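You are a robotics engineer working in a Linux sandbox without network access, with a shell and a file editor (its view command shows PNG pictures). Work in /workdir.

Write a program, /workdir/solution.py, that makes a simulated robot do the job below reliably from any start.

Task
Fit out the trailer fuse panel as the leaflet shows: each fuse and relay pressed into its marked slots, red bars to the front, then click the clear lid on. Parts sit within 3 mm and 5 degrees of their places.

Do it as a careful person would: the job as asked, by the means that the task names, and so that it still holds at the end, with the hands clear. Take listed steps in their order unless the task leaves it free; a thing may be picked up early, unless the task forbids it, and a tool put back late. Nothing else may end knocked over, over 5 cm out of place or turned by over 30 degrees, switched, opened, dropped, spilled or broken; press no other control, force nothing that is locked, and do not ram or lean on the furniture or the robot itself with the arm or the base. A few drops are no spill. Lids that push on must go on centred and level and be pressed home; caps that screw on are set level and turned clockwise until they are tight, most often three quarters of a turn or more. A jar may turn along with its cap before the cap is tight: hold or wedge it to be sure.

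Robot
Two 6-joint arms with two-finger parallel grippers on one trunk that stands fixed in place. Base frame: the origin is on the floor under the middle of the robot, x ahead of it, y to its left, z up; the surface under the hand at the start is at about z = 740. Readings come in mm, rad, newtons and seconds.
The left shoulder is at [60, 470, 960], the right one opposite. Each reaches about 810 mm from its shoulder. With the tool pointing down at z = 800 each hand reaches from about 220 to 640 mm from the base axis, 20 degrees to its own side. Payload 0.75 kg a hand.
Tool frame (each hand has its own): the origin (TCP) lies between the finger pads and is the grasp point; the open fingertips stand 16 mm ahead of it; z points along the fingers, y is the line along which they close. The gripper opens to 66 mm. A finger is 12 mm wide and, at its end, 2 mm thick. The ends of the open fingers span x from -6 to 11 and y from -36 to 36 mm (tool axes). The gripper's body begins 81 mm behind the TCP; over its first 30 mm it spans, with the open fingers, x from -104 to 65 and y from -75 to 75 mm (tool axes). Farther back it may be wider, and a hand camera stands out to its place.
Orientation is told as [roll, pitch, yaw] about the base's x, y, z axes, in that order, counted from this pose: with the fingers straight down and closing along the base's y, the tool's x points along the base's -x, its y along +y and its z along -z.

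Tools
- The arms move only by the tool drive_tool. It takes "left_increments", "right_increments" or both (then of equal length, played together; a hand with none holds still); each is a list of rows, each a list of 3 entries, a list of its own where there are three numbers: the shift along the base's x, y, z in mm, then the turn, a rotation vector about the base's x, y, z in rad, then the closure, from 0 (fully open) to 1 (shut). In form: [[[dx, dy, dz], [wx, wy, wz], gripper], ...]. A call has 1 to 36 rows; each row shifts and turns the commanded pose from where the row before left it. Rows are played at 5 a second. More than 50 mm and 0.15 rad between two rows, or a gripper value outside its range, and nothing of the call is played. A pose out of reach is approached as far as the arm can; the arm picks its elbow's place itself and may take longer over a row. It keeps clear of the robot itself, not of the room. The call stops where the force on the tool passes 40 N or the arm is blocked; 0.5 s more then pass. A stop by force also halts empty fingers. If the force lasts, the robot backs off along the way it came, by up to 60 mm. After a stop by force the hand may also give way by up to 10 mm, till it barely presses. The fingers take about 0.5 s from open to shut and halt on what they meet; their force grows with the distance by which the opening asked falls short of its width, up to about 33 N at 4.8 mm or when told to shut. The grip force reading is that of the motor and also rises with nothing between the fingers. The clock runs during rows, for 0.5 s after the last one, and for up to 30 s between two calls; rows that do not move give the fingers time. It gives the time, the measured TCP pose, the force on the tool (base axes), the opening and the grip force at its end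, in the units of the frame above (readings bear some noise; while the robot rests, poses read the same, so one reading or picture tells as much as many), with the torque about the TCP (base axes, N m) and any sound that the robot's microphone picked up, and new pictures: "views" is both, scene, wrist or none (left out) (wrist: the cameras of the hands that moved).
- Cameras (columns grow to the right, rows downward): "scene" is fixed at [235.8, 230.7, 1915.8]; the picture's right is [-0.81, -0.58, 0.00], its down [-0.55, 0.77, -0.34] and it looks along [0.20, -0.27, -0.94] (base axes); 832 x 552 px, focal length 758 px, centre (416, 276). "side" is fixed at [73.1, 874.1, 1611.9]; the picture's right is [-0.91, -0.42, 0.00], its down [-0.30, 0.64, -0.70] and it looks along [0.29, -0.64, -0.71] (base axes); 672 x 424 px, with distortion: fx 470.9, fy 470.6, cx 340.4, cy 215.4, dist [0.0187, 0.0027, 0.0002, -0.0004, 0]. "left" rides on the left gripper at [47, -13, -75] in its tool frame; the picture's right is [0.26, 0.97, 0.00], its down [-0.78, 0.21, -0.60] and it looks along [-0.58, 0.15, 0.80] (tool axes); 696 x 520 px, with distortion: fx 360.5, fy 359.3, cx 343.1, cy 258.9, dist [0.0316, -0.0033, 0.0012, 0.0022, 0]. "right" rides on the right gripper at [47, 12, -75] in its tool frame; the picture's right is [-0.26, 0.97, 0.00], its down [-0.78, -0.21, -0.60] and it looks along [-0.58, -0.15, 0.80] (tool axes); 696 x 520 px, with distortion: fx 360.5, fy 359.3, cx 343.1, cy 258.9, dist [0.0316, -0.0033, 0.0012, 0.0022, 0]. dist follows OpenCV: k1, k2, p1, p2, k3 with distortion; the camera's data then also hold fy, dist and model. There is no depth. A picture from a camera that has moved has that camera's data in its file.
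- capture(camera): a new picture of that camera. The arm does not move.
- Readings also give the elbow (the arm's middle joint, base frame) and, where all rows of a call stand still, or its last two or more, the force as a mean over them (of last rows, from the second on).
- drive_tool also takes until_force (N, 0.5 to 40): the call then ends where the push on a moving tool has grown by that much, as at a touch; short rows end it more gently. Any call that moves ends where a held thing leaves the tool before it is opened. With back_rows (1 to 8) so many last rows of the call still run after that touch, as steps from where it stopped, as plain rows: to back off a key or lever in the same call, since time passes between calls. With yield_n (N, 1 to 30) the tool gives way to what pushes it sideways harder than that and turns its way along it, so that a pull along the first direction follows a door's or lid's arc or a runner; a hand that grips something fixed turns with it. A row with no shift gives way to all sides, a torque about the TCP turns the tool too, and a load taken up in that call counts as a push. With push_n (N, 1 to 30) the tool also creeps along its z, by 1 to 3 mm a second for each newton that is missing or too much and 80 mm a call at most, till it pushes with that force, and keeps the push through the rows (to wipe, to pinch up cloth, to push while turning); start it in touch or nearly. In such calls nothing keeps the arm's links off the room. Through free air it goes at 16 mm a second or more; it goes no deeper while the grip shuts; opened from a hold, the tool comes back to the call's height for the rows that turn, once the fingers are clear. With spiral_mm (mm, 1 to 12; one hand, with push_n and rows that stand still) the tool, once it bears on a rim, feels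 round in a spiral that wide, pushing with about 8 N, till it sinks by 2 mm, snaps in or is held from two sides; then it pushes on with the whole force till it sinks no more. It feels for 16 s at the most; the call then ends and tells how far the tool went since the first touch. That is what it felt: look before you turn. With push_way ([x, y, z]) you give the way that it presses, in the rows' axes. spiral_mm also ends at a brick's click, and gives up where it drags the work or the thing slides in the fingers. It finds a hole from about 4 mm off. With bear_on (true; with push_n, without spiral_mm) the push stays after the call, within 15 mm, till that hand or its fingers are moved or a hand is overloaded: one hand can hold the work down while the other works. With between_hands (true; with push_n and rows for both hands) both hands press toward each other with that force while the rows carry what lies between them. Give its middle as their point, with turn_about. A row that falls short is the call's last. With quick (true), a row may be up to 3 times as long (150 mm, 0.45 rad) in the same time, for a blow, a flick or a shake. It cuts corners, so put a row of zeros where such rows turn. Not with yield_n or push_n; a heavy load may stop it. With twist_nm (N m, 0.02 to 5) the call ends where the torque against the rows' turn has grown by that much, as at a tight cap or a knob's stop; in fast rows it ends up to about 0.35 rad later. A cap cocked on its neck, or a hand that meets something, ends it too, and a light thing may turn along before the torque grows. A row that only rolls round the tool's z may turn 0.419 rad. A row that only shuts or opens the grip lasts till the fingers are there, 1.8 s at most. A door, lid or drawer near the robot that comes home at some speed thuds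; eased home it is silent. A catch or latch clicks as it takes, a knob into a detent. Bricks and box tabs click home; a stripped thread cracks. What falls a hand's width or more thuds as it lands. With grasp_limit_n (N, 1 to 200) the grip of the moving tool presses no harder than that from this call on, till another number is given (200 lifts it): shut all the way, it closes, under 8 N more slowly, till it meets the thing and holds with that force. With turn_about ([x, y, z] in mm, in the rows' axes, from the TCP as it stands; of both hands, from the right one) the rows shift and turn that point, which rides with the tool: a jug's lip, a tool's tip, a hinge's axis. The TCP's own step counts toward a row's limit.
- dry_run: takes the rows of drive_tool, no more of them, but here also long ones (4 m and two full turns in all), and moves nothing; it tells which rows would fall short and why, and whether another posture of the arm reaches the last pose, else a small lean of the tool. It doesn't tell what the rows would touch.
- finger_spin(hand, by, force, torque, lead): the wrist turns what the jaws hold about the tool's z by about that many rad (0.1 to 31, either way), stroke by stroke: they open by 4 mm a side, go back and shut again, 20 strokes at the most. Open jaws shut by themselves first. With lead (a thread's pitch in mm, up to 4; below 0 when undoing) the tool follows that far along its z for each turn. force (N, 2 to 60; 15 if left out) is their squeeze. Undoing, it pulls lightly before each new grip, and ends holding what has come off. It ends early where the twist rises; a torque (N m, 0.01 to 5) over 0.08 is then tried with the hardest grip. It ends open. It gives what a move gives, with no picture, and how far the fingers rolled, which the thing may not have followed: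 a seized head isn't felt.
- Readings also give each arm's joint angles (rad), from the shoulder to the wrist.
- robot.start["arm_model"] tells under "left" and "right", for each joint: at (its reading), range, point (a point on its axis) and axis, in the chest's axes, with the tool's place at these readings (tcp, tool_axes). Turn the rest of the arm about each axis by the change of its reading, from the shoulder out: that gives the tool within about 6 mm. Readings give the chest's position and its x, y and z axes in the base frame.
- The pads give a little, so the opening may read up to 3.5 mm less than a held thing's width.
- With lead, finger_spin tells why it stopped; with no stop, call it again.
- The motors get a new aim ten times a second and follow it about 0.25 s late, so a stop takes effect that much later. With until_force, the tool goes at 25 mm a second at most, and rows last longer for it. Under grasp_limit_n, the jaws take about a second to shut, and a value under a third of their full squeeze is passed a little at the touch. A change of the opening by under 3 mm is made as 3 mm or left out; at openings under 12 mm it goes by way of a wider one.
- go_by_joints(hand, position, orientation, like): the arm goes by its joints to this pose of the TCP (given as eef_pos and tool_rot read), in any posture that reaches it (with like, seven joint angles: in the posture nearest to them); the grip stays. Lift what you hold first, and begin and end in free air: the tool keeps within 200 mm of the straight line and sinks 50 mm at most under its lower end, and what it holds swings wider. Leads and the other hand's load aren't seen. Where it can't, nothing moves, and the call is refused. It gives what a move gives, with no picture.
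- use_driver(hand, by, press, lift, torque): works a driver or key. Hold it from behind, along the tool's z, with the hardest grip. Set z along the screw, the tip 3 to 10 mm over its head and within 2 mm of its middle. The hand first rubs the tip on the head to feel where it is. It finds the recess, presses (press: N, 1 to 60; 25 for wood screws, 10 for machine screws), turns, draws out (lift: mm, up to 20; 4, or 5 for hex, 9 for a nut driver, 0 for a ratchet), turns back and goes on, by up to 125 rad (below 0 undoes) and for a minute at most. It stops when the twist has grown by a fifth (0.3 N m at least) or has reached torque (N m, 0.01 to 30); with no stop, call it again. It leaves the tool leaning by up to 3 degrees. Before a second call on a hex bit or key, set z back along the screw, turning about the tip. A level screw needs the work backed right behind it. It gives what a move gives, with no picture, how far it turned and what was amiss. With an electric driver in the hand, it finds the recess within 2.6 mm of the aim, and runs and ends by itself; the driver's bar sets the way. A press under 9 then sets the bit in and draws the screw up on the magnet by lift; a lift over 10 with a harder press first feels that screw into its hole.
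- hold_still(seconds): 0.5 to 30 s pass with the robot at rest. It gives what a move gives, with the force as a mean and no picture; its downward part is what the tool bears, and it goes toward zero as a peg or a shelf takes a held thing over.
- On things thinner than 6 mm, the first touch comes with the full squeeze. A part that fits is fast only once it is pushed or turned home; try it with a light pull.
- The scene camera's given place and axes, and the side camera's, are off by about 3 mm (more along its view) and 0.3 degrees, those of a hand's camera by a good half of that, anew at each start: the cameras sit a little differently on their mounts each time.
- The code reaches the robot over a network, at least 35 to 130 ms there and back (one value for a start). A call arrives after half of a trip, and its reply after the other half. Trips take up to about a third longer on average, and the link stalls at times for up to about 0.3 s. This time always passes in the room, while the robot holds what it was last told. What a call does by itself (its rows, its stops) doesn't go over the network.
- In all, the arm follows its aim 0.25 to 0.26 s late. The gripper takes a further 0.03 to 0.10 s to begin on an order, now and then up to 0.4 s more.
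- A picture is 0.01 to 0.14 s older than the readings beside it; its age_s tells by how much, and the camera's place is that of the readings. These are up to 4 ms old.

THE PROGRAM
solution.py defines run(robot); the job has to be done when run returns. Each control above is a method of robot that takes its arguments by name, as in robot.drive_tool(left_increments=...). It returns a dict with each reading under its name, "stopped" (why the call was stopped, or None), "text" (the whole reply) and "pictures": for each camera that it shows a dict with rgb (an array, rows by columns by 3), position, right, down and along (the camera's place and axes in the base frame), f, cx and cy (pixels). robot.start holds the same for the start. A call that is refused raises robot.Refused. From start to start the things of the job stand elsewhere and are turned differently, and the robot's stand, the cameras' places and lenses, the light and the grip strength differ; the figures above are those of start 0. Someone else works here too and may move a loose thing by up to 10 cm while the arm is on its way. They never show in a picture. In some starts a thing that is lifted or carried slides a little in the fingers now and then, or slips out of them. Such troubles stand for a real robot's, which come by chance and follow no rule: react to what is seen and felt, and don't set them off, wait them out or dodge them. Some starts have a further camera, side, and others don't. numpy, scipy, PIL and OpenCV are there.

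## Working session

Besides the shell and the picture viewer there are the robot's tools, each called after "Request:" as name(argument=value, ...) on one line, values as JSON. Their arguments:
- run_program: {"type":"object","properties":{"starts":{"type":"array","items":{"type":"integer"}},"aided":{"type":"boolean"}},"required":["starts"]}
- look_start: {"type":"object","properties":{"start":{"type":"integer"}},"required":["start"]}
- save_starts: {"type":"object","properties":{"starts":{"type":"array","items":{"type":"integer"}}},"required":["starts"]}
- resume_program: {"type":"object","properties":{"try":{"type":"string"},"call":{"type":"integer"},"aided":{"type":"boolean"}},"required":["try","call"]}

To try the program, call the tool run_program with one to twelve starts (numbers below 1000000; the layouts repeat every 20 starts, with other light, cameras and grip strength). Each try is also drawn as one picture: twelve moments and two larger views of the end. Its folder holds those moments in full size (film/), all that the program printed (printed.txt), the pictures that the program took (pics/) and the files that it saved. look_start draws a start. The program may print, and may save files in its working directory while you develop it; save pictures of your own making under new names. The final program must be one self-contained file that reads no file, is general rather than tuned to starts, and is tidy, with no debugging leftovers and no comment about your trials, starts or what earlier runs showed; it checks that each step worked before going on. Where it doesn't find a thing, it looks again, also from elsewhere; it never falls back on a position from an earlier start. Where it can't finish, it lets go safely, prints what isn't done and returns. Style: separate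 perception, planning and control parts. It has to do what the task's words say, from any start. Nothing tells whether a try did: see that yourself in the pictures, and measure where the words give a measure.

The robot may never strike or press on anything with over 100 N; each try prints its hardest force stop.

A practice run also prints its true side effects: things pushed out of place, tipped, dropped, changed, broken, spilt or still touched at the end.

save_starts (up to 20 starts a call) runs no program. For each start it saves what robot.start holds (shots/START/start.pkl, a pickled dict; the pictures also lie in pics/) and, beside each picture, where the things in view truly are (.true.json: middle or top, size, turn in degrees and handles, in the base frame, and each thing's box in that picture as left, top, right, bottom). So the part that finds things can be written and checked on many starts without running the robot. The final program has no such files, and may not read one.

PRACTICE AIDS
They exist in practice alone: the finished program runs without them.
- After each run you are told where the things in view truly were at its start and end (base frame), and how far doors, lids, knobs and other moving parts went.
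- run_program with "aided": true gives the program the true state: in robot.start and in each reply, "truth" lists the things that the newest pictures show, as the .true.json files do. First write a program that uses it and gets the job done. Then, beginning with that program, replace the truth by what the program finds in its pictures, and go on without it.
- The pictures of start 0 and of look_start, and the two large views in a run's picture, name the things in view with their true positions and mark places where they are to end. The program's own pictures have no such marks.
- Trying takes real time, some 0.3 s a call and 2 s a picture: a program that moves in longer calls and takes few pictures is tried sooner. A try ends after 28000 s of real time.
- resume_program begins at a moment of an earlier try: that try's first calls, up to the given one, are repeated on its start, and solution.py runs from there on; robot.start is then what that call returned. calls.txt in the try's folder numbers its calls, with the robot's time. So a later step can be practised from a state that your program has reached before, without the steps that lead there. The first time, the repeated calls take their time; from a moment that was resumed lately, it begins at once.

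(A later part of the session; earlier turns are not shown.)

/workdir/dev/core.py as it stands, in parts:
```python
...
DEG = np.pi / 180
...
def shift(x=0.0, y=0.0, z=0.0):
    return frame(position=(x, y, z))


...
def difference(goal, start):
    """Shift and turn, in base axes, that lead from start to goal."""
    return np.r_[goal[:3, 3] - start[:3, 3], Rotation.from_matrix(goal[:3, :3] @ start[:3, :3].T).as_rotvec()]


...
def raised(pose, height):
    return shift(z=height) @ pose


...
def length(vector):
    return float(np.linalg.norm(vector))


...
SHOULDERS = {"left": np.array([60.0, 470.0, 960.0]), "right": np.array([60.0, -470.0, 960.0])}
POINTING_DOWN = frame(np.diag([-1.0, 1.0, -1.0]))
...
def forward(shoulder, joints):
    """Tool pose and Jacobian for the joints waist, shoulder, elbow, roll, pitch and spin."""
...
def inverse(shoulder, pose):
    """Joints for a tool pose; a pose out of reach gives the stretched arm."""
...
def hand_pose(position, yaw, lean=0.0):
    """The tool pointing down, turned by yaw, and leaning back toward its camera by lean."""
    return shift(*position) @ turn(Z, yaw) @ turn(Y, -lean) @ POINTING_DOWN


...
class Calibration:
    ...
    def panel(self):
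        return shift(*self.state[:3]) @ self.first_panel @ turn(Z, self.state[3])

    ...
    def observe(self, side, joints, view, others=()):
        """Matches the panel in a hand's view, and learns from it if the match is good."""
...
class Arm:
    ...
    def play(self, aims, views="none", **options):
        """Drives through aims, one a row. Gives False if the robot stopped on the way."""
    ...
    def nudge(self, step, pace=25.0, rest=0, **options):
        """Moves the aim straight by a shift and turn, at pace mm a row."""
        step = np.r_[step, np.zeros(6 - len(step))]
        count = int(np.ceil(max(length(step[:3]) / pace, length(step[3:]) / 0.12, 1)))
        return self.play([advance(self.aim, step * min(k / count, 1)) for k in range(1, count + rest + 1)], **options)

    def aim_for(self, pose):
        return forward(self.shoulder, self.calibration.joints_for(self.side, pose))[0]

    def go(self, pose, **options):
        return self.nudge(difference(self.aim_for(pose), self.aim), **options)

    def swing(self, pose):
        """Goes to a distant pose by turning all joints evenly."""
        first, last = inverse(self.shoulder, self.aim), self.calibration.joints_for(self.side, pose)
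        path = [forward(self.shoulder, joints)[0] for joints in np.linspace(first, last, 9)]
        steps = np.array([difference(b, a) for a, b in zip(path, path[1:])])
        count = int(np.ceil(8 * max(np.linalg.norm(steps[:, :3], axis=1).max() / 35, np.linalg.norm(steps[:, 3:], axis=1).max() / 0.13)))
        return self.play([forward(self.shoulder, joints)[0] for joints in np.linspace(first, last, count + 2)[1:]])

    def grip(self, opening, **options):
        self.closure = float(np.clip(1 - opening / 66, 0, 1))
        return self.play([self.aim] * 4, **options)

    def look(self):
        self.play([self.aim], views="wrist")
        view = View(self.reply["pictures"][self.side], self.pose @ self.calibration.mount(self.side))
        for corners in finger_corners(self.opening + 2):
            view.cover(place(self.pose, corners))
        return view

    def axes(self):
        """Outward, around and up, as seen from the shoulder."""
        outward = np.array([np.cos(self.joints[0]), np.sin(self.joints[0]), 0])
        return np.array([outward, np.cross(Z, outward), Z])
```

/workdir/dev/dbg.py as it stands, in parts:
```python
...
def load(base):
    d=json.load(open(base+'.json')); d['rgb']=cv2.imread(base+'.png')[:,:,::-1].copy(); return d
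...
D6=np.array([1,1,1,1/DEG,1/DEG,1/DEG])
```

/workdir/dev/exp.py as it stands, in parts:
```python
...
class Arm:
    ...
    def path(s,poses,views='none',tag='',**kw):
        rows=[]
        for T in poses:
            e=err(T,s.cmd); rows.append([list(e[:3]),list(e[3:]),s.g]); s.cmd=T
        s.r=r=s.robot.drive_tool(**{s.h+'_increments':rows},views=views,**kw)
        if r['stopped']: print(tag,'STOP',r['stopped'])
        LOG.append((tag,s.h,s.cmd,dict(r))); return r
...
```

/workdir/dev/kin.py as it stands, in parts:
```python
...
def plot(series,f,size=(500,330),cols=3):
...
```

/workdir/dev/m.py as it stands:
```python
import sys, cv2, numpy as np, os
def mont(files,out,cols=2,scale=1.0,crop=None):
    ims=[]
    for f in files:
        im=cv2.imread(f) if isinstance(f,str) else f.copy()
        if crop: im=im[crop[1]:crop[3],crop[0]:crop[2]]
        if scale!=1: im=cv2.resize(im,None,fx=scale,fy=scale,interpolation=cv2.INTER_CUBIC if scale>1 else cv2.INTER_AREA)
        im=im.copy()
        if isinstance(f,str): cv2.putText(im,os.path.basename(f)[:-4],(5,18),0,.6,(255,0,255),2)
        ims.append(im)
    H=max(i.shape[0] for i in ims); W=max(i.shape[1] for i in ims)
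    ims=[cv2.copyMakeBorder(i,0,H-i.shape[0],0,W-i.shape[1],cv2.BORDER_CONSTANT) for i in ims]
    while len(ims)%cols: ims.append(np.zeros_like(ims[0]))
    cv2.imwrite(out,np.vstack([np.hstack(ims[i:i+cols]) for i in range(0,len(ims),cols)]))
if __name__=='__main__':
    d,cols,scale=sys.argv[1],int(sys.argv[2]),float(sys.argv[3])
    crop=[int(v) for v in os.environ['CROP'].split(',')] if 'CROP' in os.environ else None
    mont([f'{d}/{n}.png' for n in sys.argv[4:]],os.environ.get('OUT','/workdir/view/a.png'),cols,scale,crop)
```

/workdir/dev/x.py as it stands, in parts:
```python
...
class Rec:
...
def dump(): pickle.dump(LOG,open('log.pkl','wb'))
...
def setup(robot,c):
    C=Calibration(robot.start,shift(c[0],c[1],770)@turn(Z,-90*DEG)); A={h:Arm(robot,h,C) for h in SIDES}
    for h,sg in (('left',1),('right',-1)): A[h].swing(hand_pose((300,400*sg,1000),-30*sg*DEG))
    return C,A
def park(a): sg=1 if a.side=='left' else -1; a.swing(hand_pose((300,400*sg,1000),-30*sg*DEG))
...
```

```bash
cd /workdir; head -100 runs/017_start3/printed.txt 
```

```text
4   1.0 [-3.5 12.8 -2.2  6.   4.5 -8.7] 0.8
4   2.0 [-3.5 13.2 -1.9  6.1  4.6 -8.7] 0.8
4   3.0 [-2.8 13.1  4.2  4.4  0.9 -8.5] 0.8
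4   4.0 [-2.8 13.3  4.5  4.4  1.  -8.5] 0.7
4   5.0 [-2.8 13.5  4.7  4.4  1.1 -8.5] 0.8
4   6.0 [-2.6 13.6  4.8  4.4  1.2 -8.5] 0.8
4   7.0 [-2.6 13.1  9.6  4.4 -0.  -6.6] 0.8
4   8.0 [-2.4 12.9 10.6  2.3  1.2 -6.6] 0.7
4   7.0 [-2.4 13.7  9.9  2.4  2.4 -6.6] 0.8
4   6.0 [-2.4 13.8  9.9  2.3  2.4 -6.6] 0.8
4   5.0 [-2.3 13.9 10.   2.3  2.5 -6.6] 0.8
4   4.0 [-2.3 14.  10.3  2.3  2.6 -6.6] 0.7
4   3.0 [-2.  14.1 10.5  1.9  3.9 -6.6] 0.8
4   2.0 [-1.6 14.  10.6  2.   4.  -6.6] 0.8
4   1.0 [-1.7 14.  10.4  2.1  5.8 -6.5] 0.8
4   0.0 [-1.6 14.1 10.2  2.1  5.6 -6.5] 0.8
4  -1.0 [-1.4 14.6  9.6  2.   5.6 -6.7] 0.7
4  -2.0 [-1.8 15.4  8.4  2.1 -3.  -6.5] 0.8
4  -3.0 [-1.8 15.   9.7  1.9 -4.4 -6.5] 0.8
4  -4.0 [-1.8 15.2  9.7  1.9 -4.5 -6.5] 0.8
4  -5.0 [-1.7 15.3  9.8  2.  -4.4 -6.5] 0.7
4  -6.0 [-1.7 15.2 10.1  2.1 -3.2 -6.5] 0.8
4  -7.0 [-1.8 15.2 10.   2.  -3.3 -6.5] 0.8
4  -8.0 [-1.7 15.3  9.9  2.  -3.4 -6.5] 0.8
4  -7.0 [-1.6 15.9  8.8  2.1 -2.9 -6.5] 0.8
4  -6.0 [-1.6 15.9  8.8  2.1 -2.9 -6.5] 0.8
4  -5.0 [-1.6 15.9  8.8  2.1 -2.9 -6.5] 0.8
4  -4.0 [-1.5 16.4  8.1  2.1 -2.9 -6.5] 0.7
4  -3.0 [-1.6 16.5  8.3  2.1 -2.8 -6.5] 0.8
4  -2.0 [-1.5 16.4  8.4  2.1 -2.7 -6.5] 0.8
4  -1.0 [-1.4 16.4  8.8  2.1 -2.4 -5.6] 0.8
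4   0.0 [-1.5 16.5  9.   2.1 -2.3 -5.6] 0.8
real 25.398832082748413
5   1.0 [-1.4 16.  10.1  2.1 -2.9 -5.6] 0.8
5   2.0 [-1.4 16.  10.1  2.1 -2.9 -5.6] 0.7
5   3.0 [-1.4 16.1 10.4  2.1 -3.7 -5.6] 0.8
5   4.0 [-1.4 16.3 10.2 -0.9 -2.8  1.4] 0.8
5   5.0 [-1.3 16.3 10.2 -1.  -2.8  3.3] 0.8
5   6.0 [-1.2 16.4 10.4 -0.9 -2.8  3.3] 0.8
5   7.0 [-1.2 16.4 10.4 -0.9 -2.8  3.3] 0.8
5   8.0 [-1.2 16.5 10.4 -0.9 -2.8  3.3] 0.7
5   7.0 [-1.1 16.5 10.5 -1.  -2.7  3.3] 0.8
5   6.0 [-1.1 16.8 10.  -1.  -3.1  3.3] 0.8
5   5.0 [-1.1 16.8 10.  -1.  -3.1  3.3] 0.8
5   4.0 [-1.1 16.8 10.  -1.  -3.1  3.3] 0.7
5   3.0 [-1.  16.9 10.1 -1.  -3.1  3.3] 0.8
5   2.0 [-1.1 16.9 10.3 -1.  -3.   3.3] 0.8
5   1.0 [-1.1 16.9 10.3 -1.  -3.   3.3] 0.8
5   0.0 [-1.  17.  10.4 -1.  -2.9  3.3] 0.8
5  -1.0 [-0.6 17.  10.4 -2.7 -2.9  3.4] 0.7
5  -2.0 [-0.6 17.3 10.1 -2.5 -4.4  1.6] 0.8
5  -3.0 [-0.5 17.4 10.1 -2.6 -4.4  1.4] 0.8
5  -4.0 [-0.5 17.2 10.8 -2.7 -4.5  1.4] 0.8
5  -5.0 [-0.8 17.3 10.8 -0.9 -4.4  1.4] 0.7
5  -6.0 [-0.7 17.1 11.5 -1.3 -5.7  1.4] 0.8
5  -7.0 [-0.5 17.1 11.9 -1.2 -5.5  1.5] 0.8
5  -8.0 [-0.6 17.1 12.  -1.2 -5.4  1.5] 0.8
5  -7.0 [-0.6 17.3 12.  -1.2 -5.5  1.5] 0.8
5  -6.0 [-0.6 17.2 12.2 -1.2 -5.3  1.5] 0.7
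5  -5.0 [-0.6 17.3 12.2 -1.2 -5.3  1.5] 0.8
5  -4.0 [-0.5 16.8 13.3 -1.2 -5.8  1.5] 0.8
5  -3.0 [-0.5 16.9 13.3 -1.2 -5.9  1.5] 0.8
5  -2.0 [-0.6 16.9 13.5 -1.2 -5.8  1.5] 0.7
5  -1.0 [-0.5 17.  13.6 -1.2 -5.7  1.5] 0.8
5   0.0 [-0.5 17.  13.6 -1.2 -5.7  1.5] 0.8
real 22.97201681137085
3   1.0 [-0.2 17.2 13.4 -1.  -5.8  1.5] 0.8
3   2.0 [ 0.1 17.  13.6  6.1 -0.7  1.5] 0.8
3   3.0 [-0.2 17.  13.4  7.8 -0.9  1.3] 0.7
3   4.0 [-0.2 16.8 13.4  7.8 -0.8  1.3] 0.8
3   5.0 [-0.2 16.8 13.4  7.9 -0.8  0.4] 0.8
3   6.0 [-0.2 16.8 13.4  7.9 -0.8  0.4] 0.8
3   7.0 [-0.2 16.8 13.4  7.9 -0.8  0.4] 0.8
3   8.0 [-0.2 16.8 13.4  7.9 -0.8  0.4] 0.8
3   7.0 [-0.1 16.9 13.3  7.9 -0.9  0.4] 0.7
3   6.0 [-0.1 16.9 13.3  7.9 -0.9  0.4] 0.8
3   5.0 [-0.1 16.9 13.3  7.9 -0.9  0.4] 0.8
3   4.0 [-0.1 16.9 13.3  7.9 -0.9  0.4] 0.7
3   3.0 [-0.1 16.9 13.3  7.9 -0.9  0.4] 0.8
3   2.0 [-0.1 16.8 13.3  7.9 -0.9  0.4] 0.8
3   1.0 [-0.1 17.3 12.3  7.9 -0.3  0.4] 0.8
3   0.0 [-0.1 17.3 12.3  7.9 -0.3  0.4] 0.8
3  -1.0 [-0.1 17.4 12.1  7.9 -0.5  0.3] 0.7
3  -2.0 [-0.6 17.3 11.8  1.8 -0.6  0.4] 0.8
3  -3.0 [-0.4 17.2 11.9  0.9 -0.6  0.4] 0.8
3  -4.0 [-0.4 17.2 11.9  0.9 -0.6  0.4] 0.8
3  -5.0 [-0.5 17.3 11.7  0.8 -0.6  0.4] 0.7
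3  -6.0 [-0.4 17.3 11.6  0.9 -0.8  0.4] 0.8
3  -7.0 [-0.4 17.2 11.6  0.8 -0.7  0.4] 0.8
3  -8.0 [-0.4 17.2 11.6  0.8 -0.7 -1.6] 0.8
3  -7.0 [-0.4 17.4 10.9  0.8  0.7 -1.6] 0.8
3  -6.0 [-0.4 17.2 10.9  0.8  0.7 -1.6] 0.7
3  -5.0 [-0.4 17.2 10.9  0.8  0.7 -1.6] 0.8
3  -4.0 [-0.4 17.2 10.9  0.8  0.7 -1.6] 0.8
3  -3.0 [-0.5 17.5 10.3  0.8  2.9 -1.6] 0.8
3  -2.0 [-0.5 18.   9.8  0.8  3.  -1.6] 0.8
3  -1.0 [-0.4 18.1  9.7  0.8  2.9 -1.6] 0.7
3   0.0 [-0.5 18.   9.6  0.7  2.9 -1.6] 0.8
real 27.155011653900146
0   1.0 [-0.3 18.   9.5  0.8  2.9 -1.6] 0.8
```

```bash
cd /workdir; cat > solution.py <<'E'
import sys
sys.path.insert(0,'/workdir/dev')
from x import *
def run(robot):
    try: main(Rec(robot))
    finally: dump()
def main(robot):
    C,A=setup(robot,(450,-30))
    a=A['right']; T=hand_pose([450,-30,860],20*DEG,20*DEG); a.swing(raised(T,45))
    q0=inverse(a.shoulder,T); S=[]
    for name,f in (('spin',lambda k:forward(a.shoulder,q0+np.eye(6)[5]*k*1e-3)[0]),('pitch',lambda k:forward(a.shoulder,q0+np.eye(6)[4]*k*1e-3)[0]),('waist',lambda k:forward(a.shoulder,q0+np.eye(6)[0]*k*1e-3)[0]),('down',lambda k:raised(T,-.4*k))):
        a.nudge(difference(f(-40),a.aim)); a.nudge(difference(f(0),a.aim)); Q=[]; QA=[]
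        for k in range(70):
            a.play([f(k)]); Q.append((a.joints-q0)*1e3); QA.append((inverse(a.shoulder,f(k))-q0)*1e3)
        S.append((name,np.array(Q),np.array(QA)))
    pickle.dump(S,open('S.pkl','wb'))
E
cat > dev/t23.py <<'E'
from dbg import *
S=pickle.load(open(sys.argv[1],'rb')); ser=[]
for name,Q,QA in S:
    k=np.arange(len(Q))
    for js in ((0,1,2),(3,4,5)): ser.append((name+str(js),[(k,Q[:,j]-QA[:,j]-(Q[:,j]-QA[:,j]).mean()+12*i) for i,j in enumerate(js)]))
kin.plot(ser,'/workdir/view/a.png',(900,300),2)
E
```

```text
(no output)
```

Request:
run_program(starts=[3], aided=true)

```text
start 3: the program ran to its end; ended at 235 s after 291 calls; force stops 0; side effects: none; picture: runs/018_start3/film.png
truly, at the start (base frame, mm): plug-in relay middle [440.0, -211.0, 767.0], turned -13.0 degrees; plug-in relay middle [503.0, -225.0, 767.0], turned -103.0 degrees; plug-in relay middle [378.0, -197.0, 767.0], turned 167.0 degrees; maxi fuse middle [466.0, 222.0, 765.0], turned -61.0 degrees; maxi fuse middle [385.0, 178.0, 765.0], turned -61.0 degrees; maxi fuse middle [507.0, 244.0, 765.0], turned -61.0 degrees; maxi fuse middle [426.0, 200.0, 765.0], turned -61.0 degrees; clear panel lid middle [297.0, 2.0, 770.0], turned -99.0 degrees; wooden fuse block middle [446.0, 211.0, 750.0], turned -61.0 degrees; banded short socket middle [360.0, 385.0, 759.0], turned -61.0 degrees; wooden relay block middle [440.0, -211.0, 750.0], turned -103.0 degrees; banded short socket middle [435.0, 380.0, 759.0], turned -77.0 degrees; banded deep socket middle [520.0, 380.0, 778.0], turned -109.0 degrees; banded short socket middle [370.0, 450.0, 759.0], turned -135.0 degrees; banded short socket middle [445.0, 445.0, 759.0], turned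 -93.0 degrees; fuse panel leaflet middle [682.0, -89.0, 873.0], turned -83.0 degrees
truly, at the end (base frame, mm): plug-in relay middle [440.0, -211.0, 767.0], turned -13.0 degrees; plug-in relay middle [503.0, -225.0, 767.0], turned -103.0 degrees; plug-in relay middle [378.0, -197.0, 767.0], turned 167.0 degrees; maxi fuse middle [466.0, 222.0, 765.0], turned -61.0 degrees; maxi fuse middle [385.0, 178.0, 765.0], turned -61.0 degrees; maxi fuse middle [507.0, 244.0, 765.0], turned -61.0 degrees; maxi fuse middle [426.0, 200.0, 765.0], turned -61.0 degrees; clear panel lid middle [297.0, 2.0, 770.0], turned -99.0 degrees; wooden relay block middle [440.0, -211.0, 750.0], turned -103.0 degrees; fuse panel leaflet middle [682.0, -89.0, 873.0], turned -83.0 degrees; banded short socket middle [360.0, 385.0, 759.0], turned -61.0 degrees; wooden fuse block middle [446.0, 211.0, 750.0], turned -61.0 degrees; banded short socket middle [370.0, 450.0, 759.0], turned -135.0 degrees; banded short socket middle [435.0, 380.0, 759.0], turned -77.0 degrees; banded short socket middle [445.0, 445.0, 759.0], turned -93.0 degrees; banded deep socket middle [520.0, 380.0, 778.0], turned -109.0 degrees
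```

```bash
cd /workdir/dev; python3 t23.py ../runs/018_start3/S.pkl
```

```text
(no output)
```

View /workdir/view/a.png

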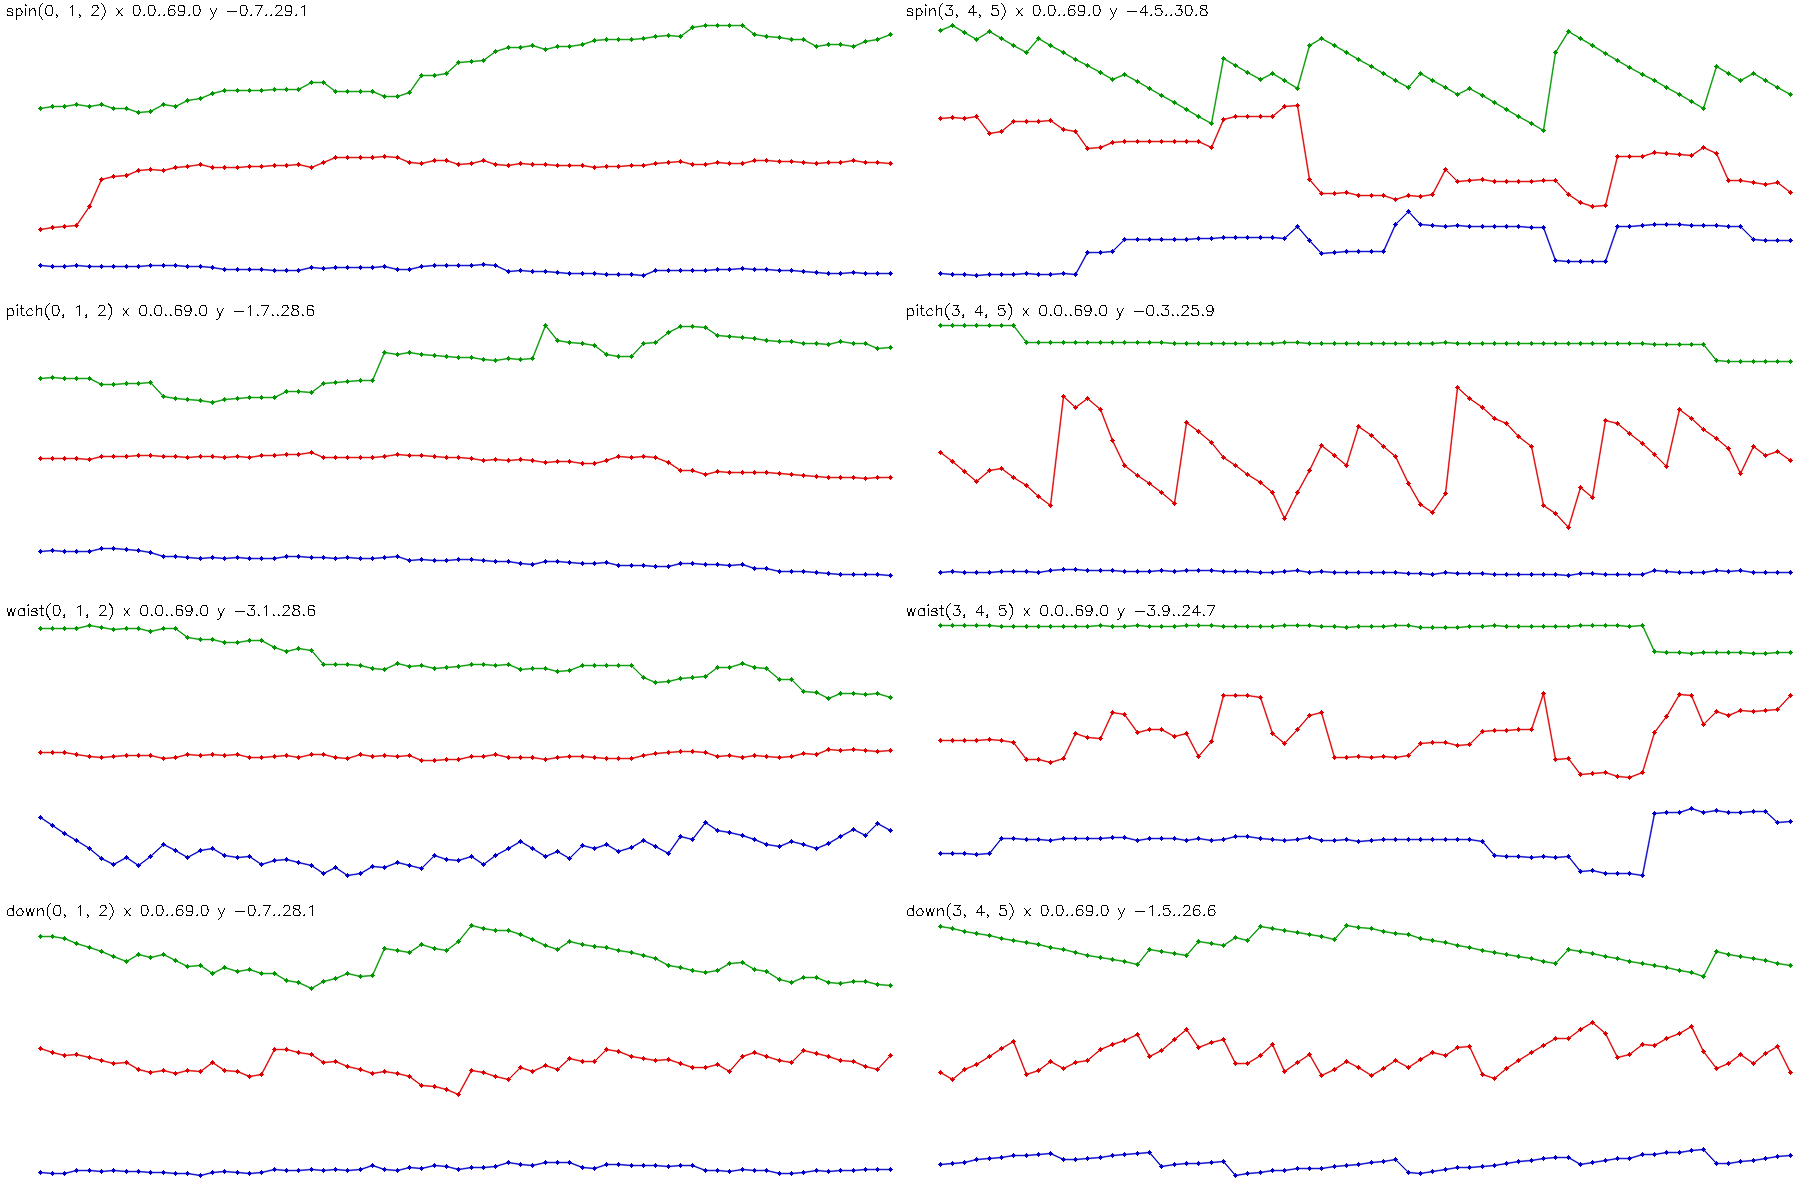

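```bash
cd /workdir/dev; cat > t24.py <<'E'
from dbg import *
S=pickle.load(open('../runs/018_start3/S.pkl','rb'))
T=hand_pose([450,-30,860],20*DEG,20*DEG); sh=SHOULDERS['right']; q0=inverse(sh,T)
for name,Q,QA in S[:3]:
    print(name)
    for k in range(1,len(Q)):
        d=Q[k]-Q[k-1]
        if np.abs(d[3:]).max()>3.3:
            A,B=[forward(sh,q0+q/1e3)[0] for q in (Q[k-1],Q[k])]; e=[Rotation.from_matrix((X_@POINTING_DOWN)[:3,:3]).as_euler('xyz')*1e3 for X_ in (A,B)]
            print(k,'dq',np.round(d,1),'dpos',np.round(B[:3,3]-A[:3,3],1),'deul',np.round(e[1]-e[0],1),'eul',np.round(e[1],0))
E
python3 t24.py
```

```text
spin
23 dq [-0.1  0.5  0.1  0.1  3.9 10.1] dpos [-0.4 -0.7 -0.6] deul [  0.9   3.8 -10.7] eul [  10. -332.  335.]
30 dq [ -0.   -0.6   0.4  -2.  -10.4   7. ] dpos [1.3 1.5 0.8] deul [ 7.4 -9.3 -6.5] eul [  19. -339.  326.]
37 dq [-0.1 -0.4  1.1  3.8 -0.6 -0. ] dpos [-0.6  0.2 -0.2] deul [ 3.2  2.  -2.3] eul [  20. -336.  324.]
41 dq [ 0.  -0.  -0.5 -0.1  3.6  0. ] dpos [-0.3 -0.5  0. ] deul [-2.1  2.3  0.1] eul [  18. -333.  320.]
50 dq [ 0.5  0.3  0.2 -4.7  0.  12.1] dpos [ 0.3 -0.3 -0.1] deul [ 0.1 -1.8 -9.4] eul [  19. -335.  308.]
51 dq [ 0.   0.1  0.1 -0.1 -2.   3.8] dpos [0.2 0.3 0. ] deul [ 2.4 -1.4 -3.9] eul [  22. -336.  304.]
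55 dq [0.1 0.2 0.1 5.  6.9 0. ] dpos [-1.4 -0.7 -0.7] deul [-0.5  8.2 -2.8] eul [  21. -329.  302.]
63 dq [-0.2 -0.1 -0.8 -0.1 -0.8  6.9] dpos [0.3 0.3 0.4] deul [ 3.4 -1.3 -7.7] eul [  25. -330.  294.]
64 dq [-0.1  0.1  0.2 -0.1 -3.8 -0. ] dpos [0.4 0.5 0.1] deul [ 2.2 -2.8 -0.1] eul [  27. -333.  293.]
pitch
10 dq [-0.4 -0.1 -1.6  0.1 12.4  0. ] dpos [-0.8 -1.8 -0. ] deul [-6.4  8.5 -0.8] eul [  -1. -318.  356.]
20 dq [0.2 0.2 0.7 0.2 9.5 0. ] dpos [-1.2 -1.6 -0.8] deul [-5.9  8.4  0.2] eul [  -6. -312.  356.]
29 dq [ 0.1  0.3 -0.2  0.1  3.8  0. ] dpos [-0.4 -0.6 -0.3] deul [-2.2  3.1  0.1] eul [  -9. -307.  357.]
31 dq [ 0.   0.  -0.3  0.1  3.7 -0. ] dpos [-0.3 -0.5 -0.1] deul [-2.   2.7 -0.1] eul [ -13. -301.  356.]
34 dq [ 0.  -0.  -0.1 -0.   5.  -0. ] dpos [-0.5 -0.8 -0.2] deul [-3.  4. -0.] eul [ -16. -298.  356.]
42 dq [-0.   0.1 -1.9 -0.  12.1 -0. ] dpos [-0.9 -1.6  0. ] deul [-6.3  8.2 -0.4] eul [ -24. -287.  356.]
49 dq [-0.1  0.1  1.7  0.  -5.2  0. ] dpos [ 0.2  0.4 -0.4] deul [ 2.2 -2.6  0.3] eul [ -21. -291.  356.]
52 dq [ 0.3 -0.9  0.7  0.1  5.1  0. ] dpos [-0.8 -0.8  0.1] deul [-2.8  4.   0.1] eul [ -24. -287.  356.]
54 dq [-0.1 -0.5 -0.2 -0.1  9.1 -0. ] dpos [-0.8 -1.5 -0. ] deul [-5.1  6.7 -0.3] eul [ -29. -280.  356.]
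60 dq [-0.4 -0.1 -0.1 -0.   7.  -0.1] dpos [-0.5 -1.3 -0.2] deul [-4.1  5.5 -0.5] eul [ -33. -276.  354.]
66 dq [-0.   0.  -0.2 -0.2  3.8  0. ] dpos [-0.3 -0.6 -0.1] deul [-2.3  2.8 -0.1] eul [ -34. -275.  356.]
waist
23 dq [ 0.1  0.  -1.7  0.1  5.3 -0. ] dpos [-0.3 -0.5  0.3] deul [-2.2  2.9 -0.2] eul [  -1. -326.  374.]
27 dq [ 1.9 -0.3 -0.3 -0.1 -4.1 -0. ] dpos [-0.3  1.5  0.5] deul [ 2.7 -3.9  1.8] eul [   3. -330.  379.]
32 dq [ 2.6 -0.  -0.3 -0.  -5.2  0. ] dpos [-0.6  1.9  0.4] deul [ 3.3 -4.5  2.5] eul [   4. -332.  385.]
49 dq [ 1.9  0.3 -1.6  0.1  4.1 -0. ] dpos [-1.   0.3  0.1] deul [-1.7  2.3  1.6] eul [  -1. -328.  405.]
50 dq [ 0.3  0.2 -0.6 -0.  -7.5  0. ] dpos [0.6 1.5 0.4] deul [ 4.6 -6.3  0.3] eul [   3. -334.  405.]
58 dq [ 0.5  0.3 -0.5  7.1  4.5 -3. ] dpos [-1.5  0.1 -0.5] deul [ 2.4  6.9 -0.7] eul [   4. -328.  415.]
62 dq [ 0.6  0.4 -1.5 -0.4 -3.3  0.1] dpos [0.3 1.1 0.4] deul [ 2.2 -3.8  0.6] eul [   5. -330.  417.]
```

```bash
cd /workdir; cat > solution.py <<'E'
import sys
sys.path.insert(0,'/workdir/dev')
from x import *
def run(robot):
    try: main(Rec(robot))
    finally: dump()
def stroke(a,bottom,sway,H=45,down=(.6,.3,.1,0),**kw):
    top=raised(bottom,H); up=max(top[2,3]-a.aim[2,3],0)
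    ex=shift(*(np.array(sway)@a.axes()))@top
    return a.play([raised(a.aim,up/2),raised(a.aim,up),ex,ex,top,top]+[raised(bottom,H*k) for k in down],**kw)
def main(robot):
    C,A=setup(robot,(450,-30))
    a=A['right']; T=hand_pose([450,-30,840],20*DEG,20*DEG); a.swing(raised(T,45))
    b=a.aim_for(T); S=np.array([1,1,1,1e3,1e3,1e3])
    def rep(tag,b): print(tag,np.round(difference(a.pose,b)*S,1),np.round((a.joints-inverse(a.shoulder,b))*1e3,1))
    for i in range(10): stroke(a,b,(10,10,0)); rep('same',b)
    for i in range(10): stroke(a,b,(0,0,0)); rep('vert',b)
    for i in range(12): c=shift(.25*i,0,0)@b; stroke(a,c,(10,10,0)); rep('x%.2f'%(.25*i),c)
    for i in range(10): stroke(a,b,(-10,10,0)); rep('in',b)
E
```

```text
(no output)
```

Request:
run_program(starts=[3], aided=true)

```text
start 3: the program ran to its end; ended at 118 s after 45 calls; force stops 0; side effects: none; picture: runs/019_start3/film.png
truly, at the start (base frame, mm): plug-in relay middle [440.0, -211.0, 767.0], turned -13.0 degrees; plug-in relay middle [503.0, -225.0, 767.0], turned -103.0 degrees; plug-in relay middle [378.0, -197.0, 767.0], turned 167.0 degrees; maxi fuse middle [466.0, 222.0, 765.0], turned -61.0 degrees; maxi fuse middle [385.0, 178.0, 765.0], turned -61.0 degrees; maxi fuse middle [507.0, 244.0, 765.0], turned -61.0 degrees; maxi fuse middle [426.0, 200.0, 765.0], turned -61.0 degrees; clear panel lid middle [297.0, 2.0, 770.0], turned -99.0 degrees; wooden fuse block middle [446.0, 211.0, 750.0], turned -61.0 degrees; banded short socket middle [360.0, 385.0, 759.0], turned -61.0 degrees; wooden relay block middle [440.0, -211.0, 750.0], turned -103.0 degrees; banded short socket middle [435.0, 380.0, 759.0], turned -77.0 degrees; banded deep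 socket middle [520.0, 380.0, 778.0], turned -109.0 degrees; banded short socket middle [370.0, 450.0, 759.0], turned -135.0 degrees; banded short socket middle [445.0, 445.0, 759.0], turned -93.0 degrees; fuse panel leaflet middle [682.0, -89.0, 873.0], turned -83.0 degrees
truly, at the end (base frame, mm): plug-in relay middle [440.0, -211.0, 767.0], turned -13.0 degrees; plug-in relay middle [503.0, -225.0, 767.0], turned -103.0 degrees; plug-in relay middle [378.0, -197.0, 767.0], turned 167.0 degrees; maxi fuse middle [466.0, 222.0, 765.0], turned -61.0 degrees; maxi fuse middle [385.0, 178.0, 765.0], turned -61.0 degrees; maxi fuse middle [507.0, 244.0, 765.0], turned -61.0 degrees; maxi fuse middle [426.0, 200.0, 765.0], turned -61.0 degrees; clear panel lid middle [297.0, 2.0, 770.0], turned -99.0 degrees; wooden relay block middle [440.0, -211.0, 750.0], turned -103.0 degrees; fuse panel leaflet middle [682.0, -89.0, 873.0], turned -83.0 degrees; banded short socket middle [360.0, 385.0, 759.0], turned -61.0 degrees; wooden fuse block middle [446.0, 211.0, 750.0], turned -61.0 degrees; banded short socket middle [370.0, 450.0, 759.0], turned -135.0 degrees; banded short socket middle [435.0, 380.0, 759.0], turned -77.0 degrees; banded short socket middle [445.0, 445.0, 759.0], turned -93.0 degrees; banded deep socket middle [520.0, 380.0, 778.0], turned -109.0 degrees
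3 -16.6  21.9  20.  -11.1 -22.7]
same [-1.5 -2.1  1.   7.7  9.9 11.9] [ -5.9 -12.8  19.   20.3 -10.6 -24.6]
vert [-1.8 -2.7  1.2  8.5  9.   8.5] [ -5.8 -15.8  24.1  18.3 -13.2 -19.5]
vert [-1.8 -2.7  2.3  9.2  8.2  9.2] [ -5.9 -18.   24.6  18.3 -12.7 -20.5]
vert [-0.5 -0.6  1.9  9.7  9.6 11.3] [ -6.   -8.8   8.4  22.1  -5.9 -25.7]
vert [-1.5 -2.3  0.9  8.6  9.2 12.1] [ -6.3 -14.   21.7  20.1 -13.4 -24.6]
vert [-1.4 -2.3  0.8  7.5 10.5  9.5] [ -6.4 -12.2  18.6  20.1 -10.  -22.6]
vert [-0.7 -1.5  1.1  9.3  9.1  9.5] [ -6.3 -10.3  14.1  20.1  -9.6 -22.6]
vert [-0.9 -1.9  1.1  9.2  9.7  7.7] [ -6.4 -11.1  15.7  20.   -9.6 -20.7]
vert [-0.8 -1.6  1.9  8.4  9.  10.9] [ -6.3 -11.4  13.6  20.2  -7.6 -24.5]
vert [-1.5 -2.6  2.3  5.8 11.4  8.6] [ -6.2 -14.4  17.   20.2  -4.1 -22.6]
vert [-0.1 -1.   1.5  9.2  8.8  8.6] [ -6.5  -7.8   8.1  20.1  -6.1 -22.5]
x0.00 [-1.7 -0.9  1.4  9.4  9.2 11.4] [ -4.5 -11.4  15.4  20.3  -9.8 -22.6]
x0.25 [-2.5 -0.4  2.5  9.1 10.1 13.9] [ -3.  -13.2  14.3  21.8  -6.5 -25. ]
x0.50 [-2.7  0.5  1.4  9.2  8.7 13.6] [ -1.3 -10.   12.8  19.5  -8.5 -21.5]
x0.75 [-3.2  0.3  2.7  8.6  8.4 15. ] [ -0.8 -13.3  14.5  19.4  -6.9 -22.8]
x1.00 [-2.2 -1.4  1.8  9.8  9.5 12.2] [ -4.6 -14.6  20.   20.9 -11.5 -23.5]
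x1.25 [-2.4 -0.9  1.3  5.2 12.1 12.8] [ -3.5 -10.   12.1  21.1  -3.  -24.7]
x1.50 [-2.2 -0.   1.6 10.1  9.6 11.3] [ -2.9 -10.7  13.1  20.8  -8.3 -21.2]
x1.75 [-2.2  0.8  2.1  9.7  8.9 14. ] [ -1.9  -9.4   9.   20.8  -5.9 -23.6]
x2.00 [-3.2  0.5  2.5 10.1  8.9 13.2] [ -0.9 -12.9  14.5  20.2  -7.8 -21.1]
x2.25 [-2.6 -0.   3.3 10.4  9.2 12.6] [ -2.4 -14.3  14.2  21.2  -6.4 -22.6]
x2.50 [-1.9 -0.9  3.7  9.7  8.6 13.7] [ -4.3 -15.8  15.7  21.2  -6.8 -25.7]
x2.75 [-2.7  0.2  3.5  9.8  8.7 13.7] [ -2.  -14.2  13.2  20.7  -5.5 -23.3]
in [-3.  -0.9  3.8  9.6  9.8 14.5] [ -3.1 -18.1  19.2  22.1  -7.2 -25.6]
in [-1.9 -0.8 -0.2  7.8 10.1 13.8] [ -4.2  -8.5  15.3  20.4 -11.3 -24.6]
in [-2.4 -1.1  0.7  9.2  9.3 13. ] [ -3.7 -12.5  20.1  19.9 -13.3 -22.7]
in [-1.2 -0.6  3.2  9.6  9.4 12.1] [ -5.  -12.1  10.2  22.   -4.3 -25.8]
in [-2.4  0.7  3.   8.7  8.8 13.1] [ -1.5 -10.8   8.3  20.   -3.  -22.6]
in [-3.3  1.3  1.4  9.2  8.9 15.6] [  0.1  -9.2  11.2  20.   -7.9 -22.5]
in [-3.2  0.5  1.3  7.2 10.5 14.2] [ -0.8  -9.5  11.8  20.2  -5.5 -22.6]
in [-2.7 -0.7  2.4  8.8  9.3 12.9] [ -2.7 -14.3  17.1  20.2  -8.1 -22.7]
in [-2.6 -1.   2.   8.4  9.2 14.4] [ -3.3 -14.3  18.6  20.2  -9.7 -24.5]
in [-1.4  0.   2.6  8.3  8.6 12.9] [ -3.6  -9.7   8.1  20.1  -3.9 -24.5]
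```

```bash
cd /workdir; python3 - <<'E'
import pickle,cv2,numpy as np
for s in range(20):
    st=pickle.load(open(f'shots/{s}/start.pkl','rb')); o=[]
    for h in ('left','right'):
        g=cv2.cvtColor(st['pictures'][h]['rgb'],cv2.COLOR_RGB2GRAY).astype(np.float32)
        a=np.hypot(cv2.Sobel(g,-1,1,0),cv2.Sobel(g,-1,0,1)); gb=cv2.GaussianBlur(g,(0,0),2); b=np.hypot(cv2.Sobel(gb,-1,1,0),cv2.Sobel(gb,-1,0,1))
        o.append('%s sharp %.2f noise %.1f mean %d'%(h,np.percentile(a,99.7)/np.percentile(b,99.7),np.median(np.abs(g-cv2.medianBlur(g,5)))*1.48,g.mean()))
    print(s,*o)
E
cat >> dev/x.py <<'E'
def ok(a,T):
    q=inverse(a.shoulder,T); return q[1]<1.15 and q[2]>.45 and q[4]>.3 and abs(q[5])<2.9 and abs(q[3])<1.6 and length(difference(T,forward(a.shoulder,q)[0]))<.1
VIEWS=[]
def orbit(a,C,tag,p,yaws,leans,up,learn=False):
    for i,y in enumerate(yaws):
        for l in (leans if i%2==0 else leans[::-1]):
            T=hand_pose(np.add(p,(0,0,up)),y*DEG,l*DEG)
            if not ok(a,T): continue
            if length(difference(T,a.pose)[:3])>60: a.go(raised(a.pose,50)); a.swing(raised(T,50))
            a.swing(T); a.play([a.aim]*2); v=a.look(); m=C.observe(a.side,a.joints,v) if learn else None
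            VIEWS.append((tag,a.side,a.joints,a.opening,a.reply['pictures'][a.side]))
E
cat > solution.py <<'E'
import sys
sys.path.insert(0,'/workdir/dev')
from x import *
def run(robot):
    try: main(Rec(robot))
    finally: dump()
def main(robot):
    C,A=setup(robot,(450,-30)); p=C.panel[:3,3]
    T=[t for t in robot.start['truth']]
    a=A['right']; orbit(a,C,'panel',p,(-30,10,50,90,130),(0,35),70,True)
    orbit(a,C,'STOP',(503,-225,786),(-20,30,75,120,170),(0,35),32)
    orbit(a,C,'TAIL',(378,-197,786),(150,100,50,0),(10,40),32)
    orbit(a,C,'lid',(297,2,800),(0,45,90,135),(-10,25),70)
    a.nudge([0,0,60]); park(a)
    for w in (66,45,27,9,0): a.grip(w); v=a.look(); VIEWS.append(('finger',a.side,a.joints,a.opening,a.reply['pictures'][a.side]))
    a=A['left']; orbit(a,C,'panel',p,(30,-10,-50,-90,-130),(0,35),70,True)
    orbit(a,C,'50',(426,200,782),(-150,-105,-60,-15,30),(0,35),30)
    orbit(a,C,'30',(385,178,782),(30,-30,-90),(10,40),30)
    a.nudge([0,0,60]); park(a)
    for w in (66,45,27,9,0): a.grip(w); v=a.look(); VIEWS.append(('finger',a.side,a.joints,a.opening,a.reply['pictures'][a.side]))
    pickle.dump((C,VIEWS),open('views.pkl','wb')); print(C.state[:4],'\n',C.state[4:].reshape(4,6)*[[1e3]*6,D6,[1e3]*6,D6],len(VIEWS))
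E
```

```text
0 left sharp 2.23 noise 1.5 mean 116 right sharp 2.06 noise 1.5 mean 125
1 left sharp 2.33 noise 1.5 mean 112 right sharp 2.80 noise 1.5 mean 106
2 left sharp 2.40 noise 1.5 mean 109 right sharp 2.41 noise 1.5 mean 117
3 left sharp 2.60 noise 1.5 mean 124 right sharp 2.83 noise 1.5 mean 117
4 left sharp 2.26 noise 1.5 mean 97 right sharp 1.78 noise 0.0 mean 115
5 left sharp 2.28 noise 1.5 mean 114 right sharp 2.85 noise 1.5 mean 104
6 left sharp 2.18 noise 1.5 mean 120 right sharp 2.25 noise 3.0 mean 123
7 left sharp 2.73 noise 3.0 mean 115 right sharp 1.90 noise 1.5 mean 100
8 left sharp 2.46 noise 1.5 mean 116 right sharp 3.22 noise 1.5 mean 108
9 left sharp 2.63 noise 1.5 mean 119 right sharp 2.92 noise 1.5 mean 118
10 left sharp 2.56 noise 1.5 mean 128 right sharp 2.62 noise 1.5 mean 149
11 left sharp 2.18 noise 1.5 mean 103 right sharp 2.44 noise 1.5 mean 110
12 left sharp 2.88 noise 3.0 mean 125 right sharp 2.40 noise 1.5 mean 113
13 left sharp 2.53 noise 1.5 mean 119 right sharp 1.99 noise 1.5 mean 136
14 left sharp 2.69 noise 1.5 mean 121 right sharp 2.63 noise 1.5 mean 119
15 left sharp 2.61 noise 1.5 mean 110 right sharp 2.52 noise 1.5 mean 117
16 left sharp 2.48 noise 1.5 mean 108 right sharp 2.15 noise 1.5 mean 108
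17 left sharp 2.29 noise 1.5 mean 127 right sharp 1.93 noise 1.5 mean 144
18 left sharp 2.17 noise 1.5 mean 110 right sharp 1.78 noise 1.5 mean 87
19 left sharp 2.19 noise 1.5 mean 128 right sharp 2.60 noise 0.0 mean 135
```

Request:
run_program(starts=[3], aided=true)

```text
start 3: the program ran to its end; ended at 259 s after 188 calls; force stops 0; side effects: none; picture: runs/020_start3/film.png
truly, at the start (base frame, mm): plug-in relay middle [440.0, -211.0, 767.0], turned -13.0 degrees; plug-in relay middle [503.0, -225.0, 767.0], turned -103.0 degrees; plug-in relay middle [378.0, -197.0, 767.0], turned 167.0 degrees; maxi fuse middle [466.0, 222.0, 765.0], turned -61.0 degrees; maxi fuse middle [385.0, 178.0, 765.0], turned -61.0 degrees; maxi fuse middle [507.0, 244.0, 765.0], turned -61.0 degrees; maxi fuse middle [426.0, 200.0, 765.0], turned -61.0 degrees; clear panel lid middle [297.0, 2.0, 770.0], turned -99.0 degrees; wooden fuse block middle [446.0, 211.0, 750.0], turned -61.0 degrees; banded short socket middle [360.0, 385.0, 759.0], turned -61.0 degrees; wooden relay block middle [440.0, -211.0, 750.0], turned -103.0 degrees; banded short socket middle [435.0, 380.0, 759.0], turned -77.0 degrees; banded deep socket middle [520.0, 380.0, 778.0], turned -109.0 degrees; banded short socket middle [370.0, 450.0, 759.0], turned -135.0 degrees; banded short socket middle [445.0, 445.0, 759.0], turned -93.0 degrees; fuse panel leaflet middle [682.0, -89.0, 873.0], turned -83.0 degrees
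truly, at the end (base frame, mm): plug-in relay middle [443.0, -211.0, 767.0], turned -13.0 degrees; plug-in relay middle [504.0, -224.0, 767.0], turned -92.0 degrees; plug-in relay middle [390.0, -198.0, 774.0], turned 167.0 degrees; maxi fuse middle [462.0, 219.0, 765.0], turned -62.0 degrees; maxi fuse middle [381.0, 176.0, 765.0], turned -65.0 degrees; maxi fuse middle [503.0, 240.0, 765.0], turned -62.0 degrees; maxi fuse middle [422.0, 197.0, 765.0], turned -62.0 degrees; clear panel lid middle [286.0, -50.0, 770.0], turned -100.0 degrees; banded short socket middle [360.0, 385.0, 759.0], turned -61.0 degrees; banded short socket middle [370.0, 450.0, 759.0], turned -135.0 degrees; banded short socket middle [435.0, 380.0, 759.0], turned -77.0 degrees; banded short socket middle [445.0, 445.0, 759.0], turned -93.0 degrees; banded deep socket middle [520.0, 380.0, 778.0], turned -109.0 degrees; banded deep socket middle [530.0, 450.0, 778.0], turned -125.0 degrees; wooden relay block middle [443.0, -211.0, 750.0], turned -103.0 degrees; wooden fuse block middle [442.0, 208.0, 750.0], turned -62.0 degrees
[-1.73 -1.6   0.67  0.01] 
 [[-14.37  -0.23  -4.64  23.16  -1.49  26.34]
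 [  1.35   0.06   2.47  -0.08   0.3    0.2 ]
 [ 13.36   1.05   0.54 -43.67   5.01  -6.22]
 [  2.03   0.26   2.46  -0.07   0.13   0.  ]] 60
```

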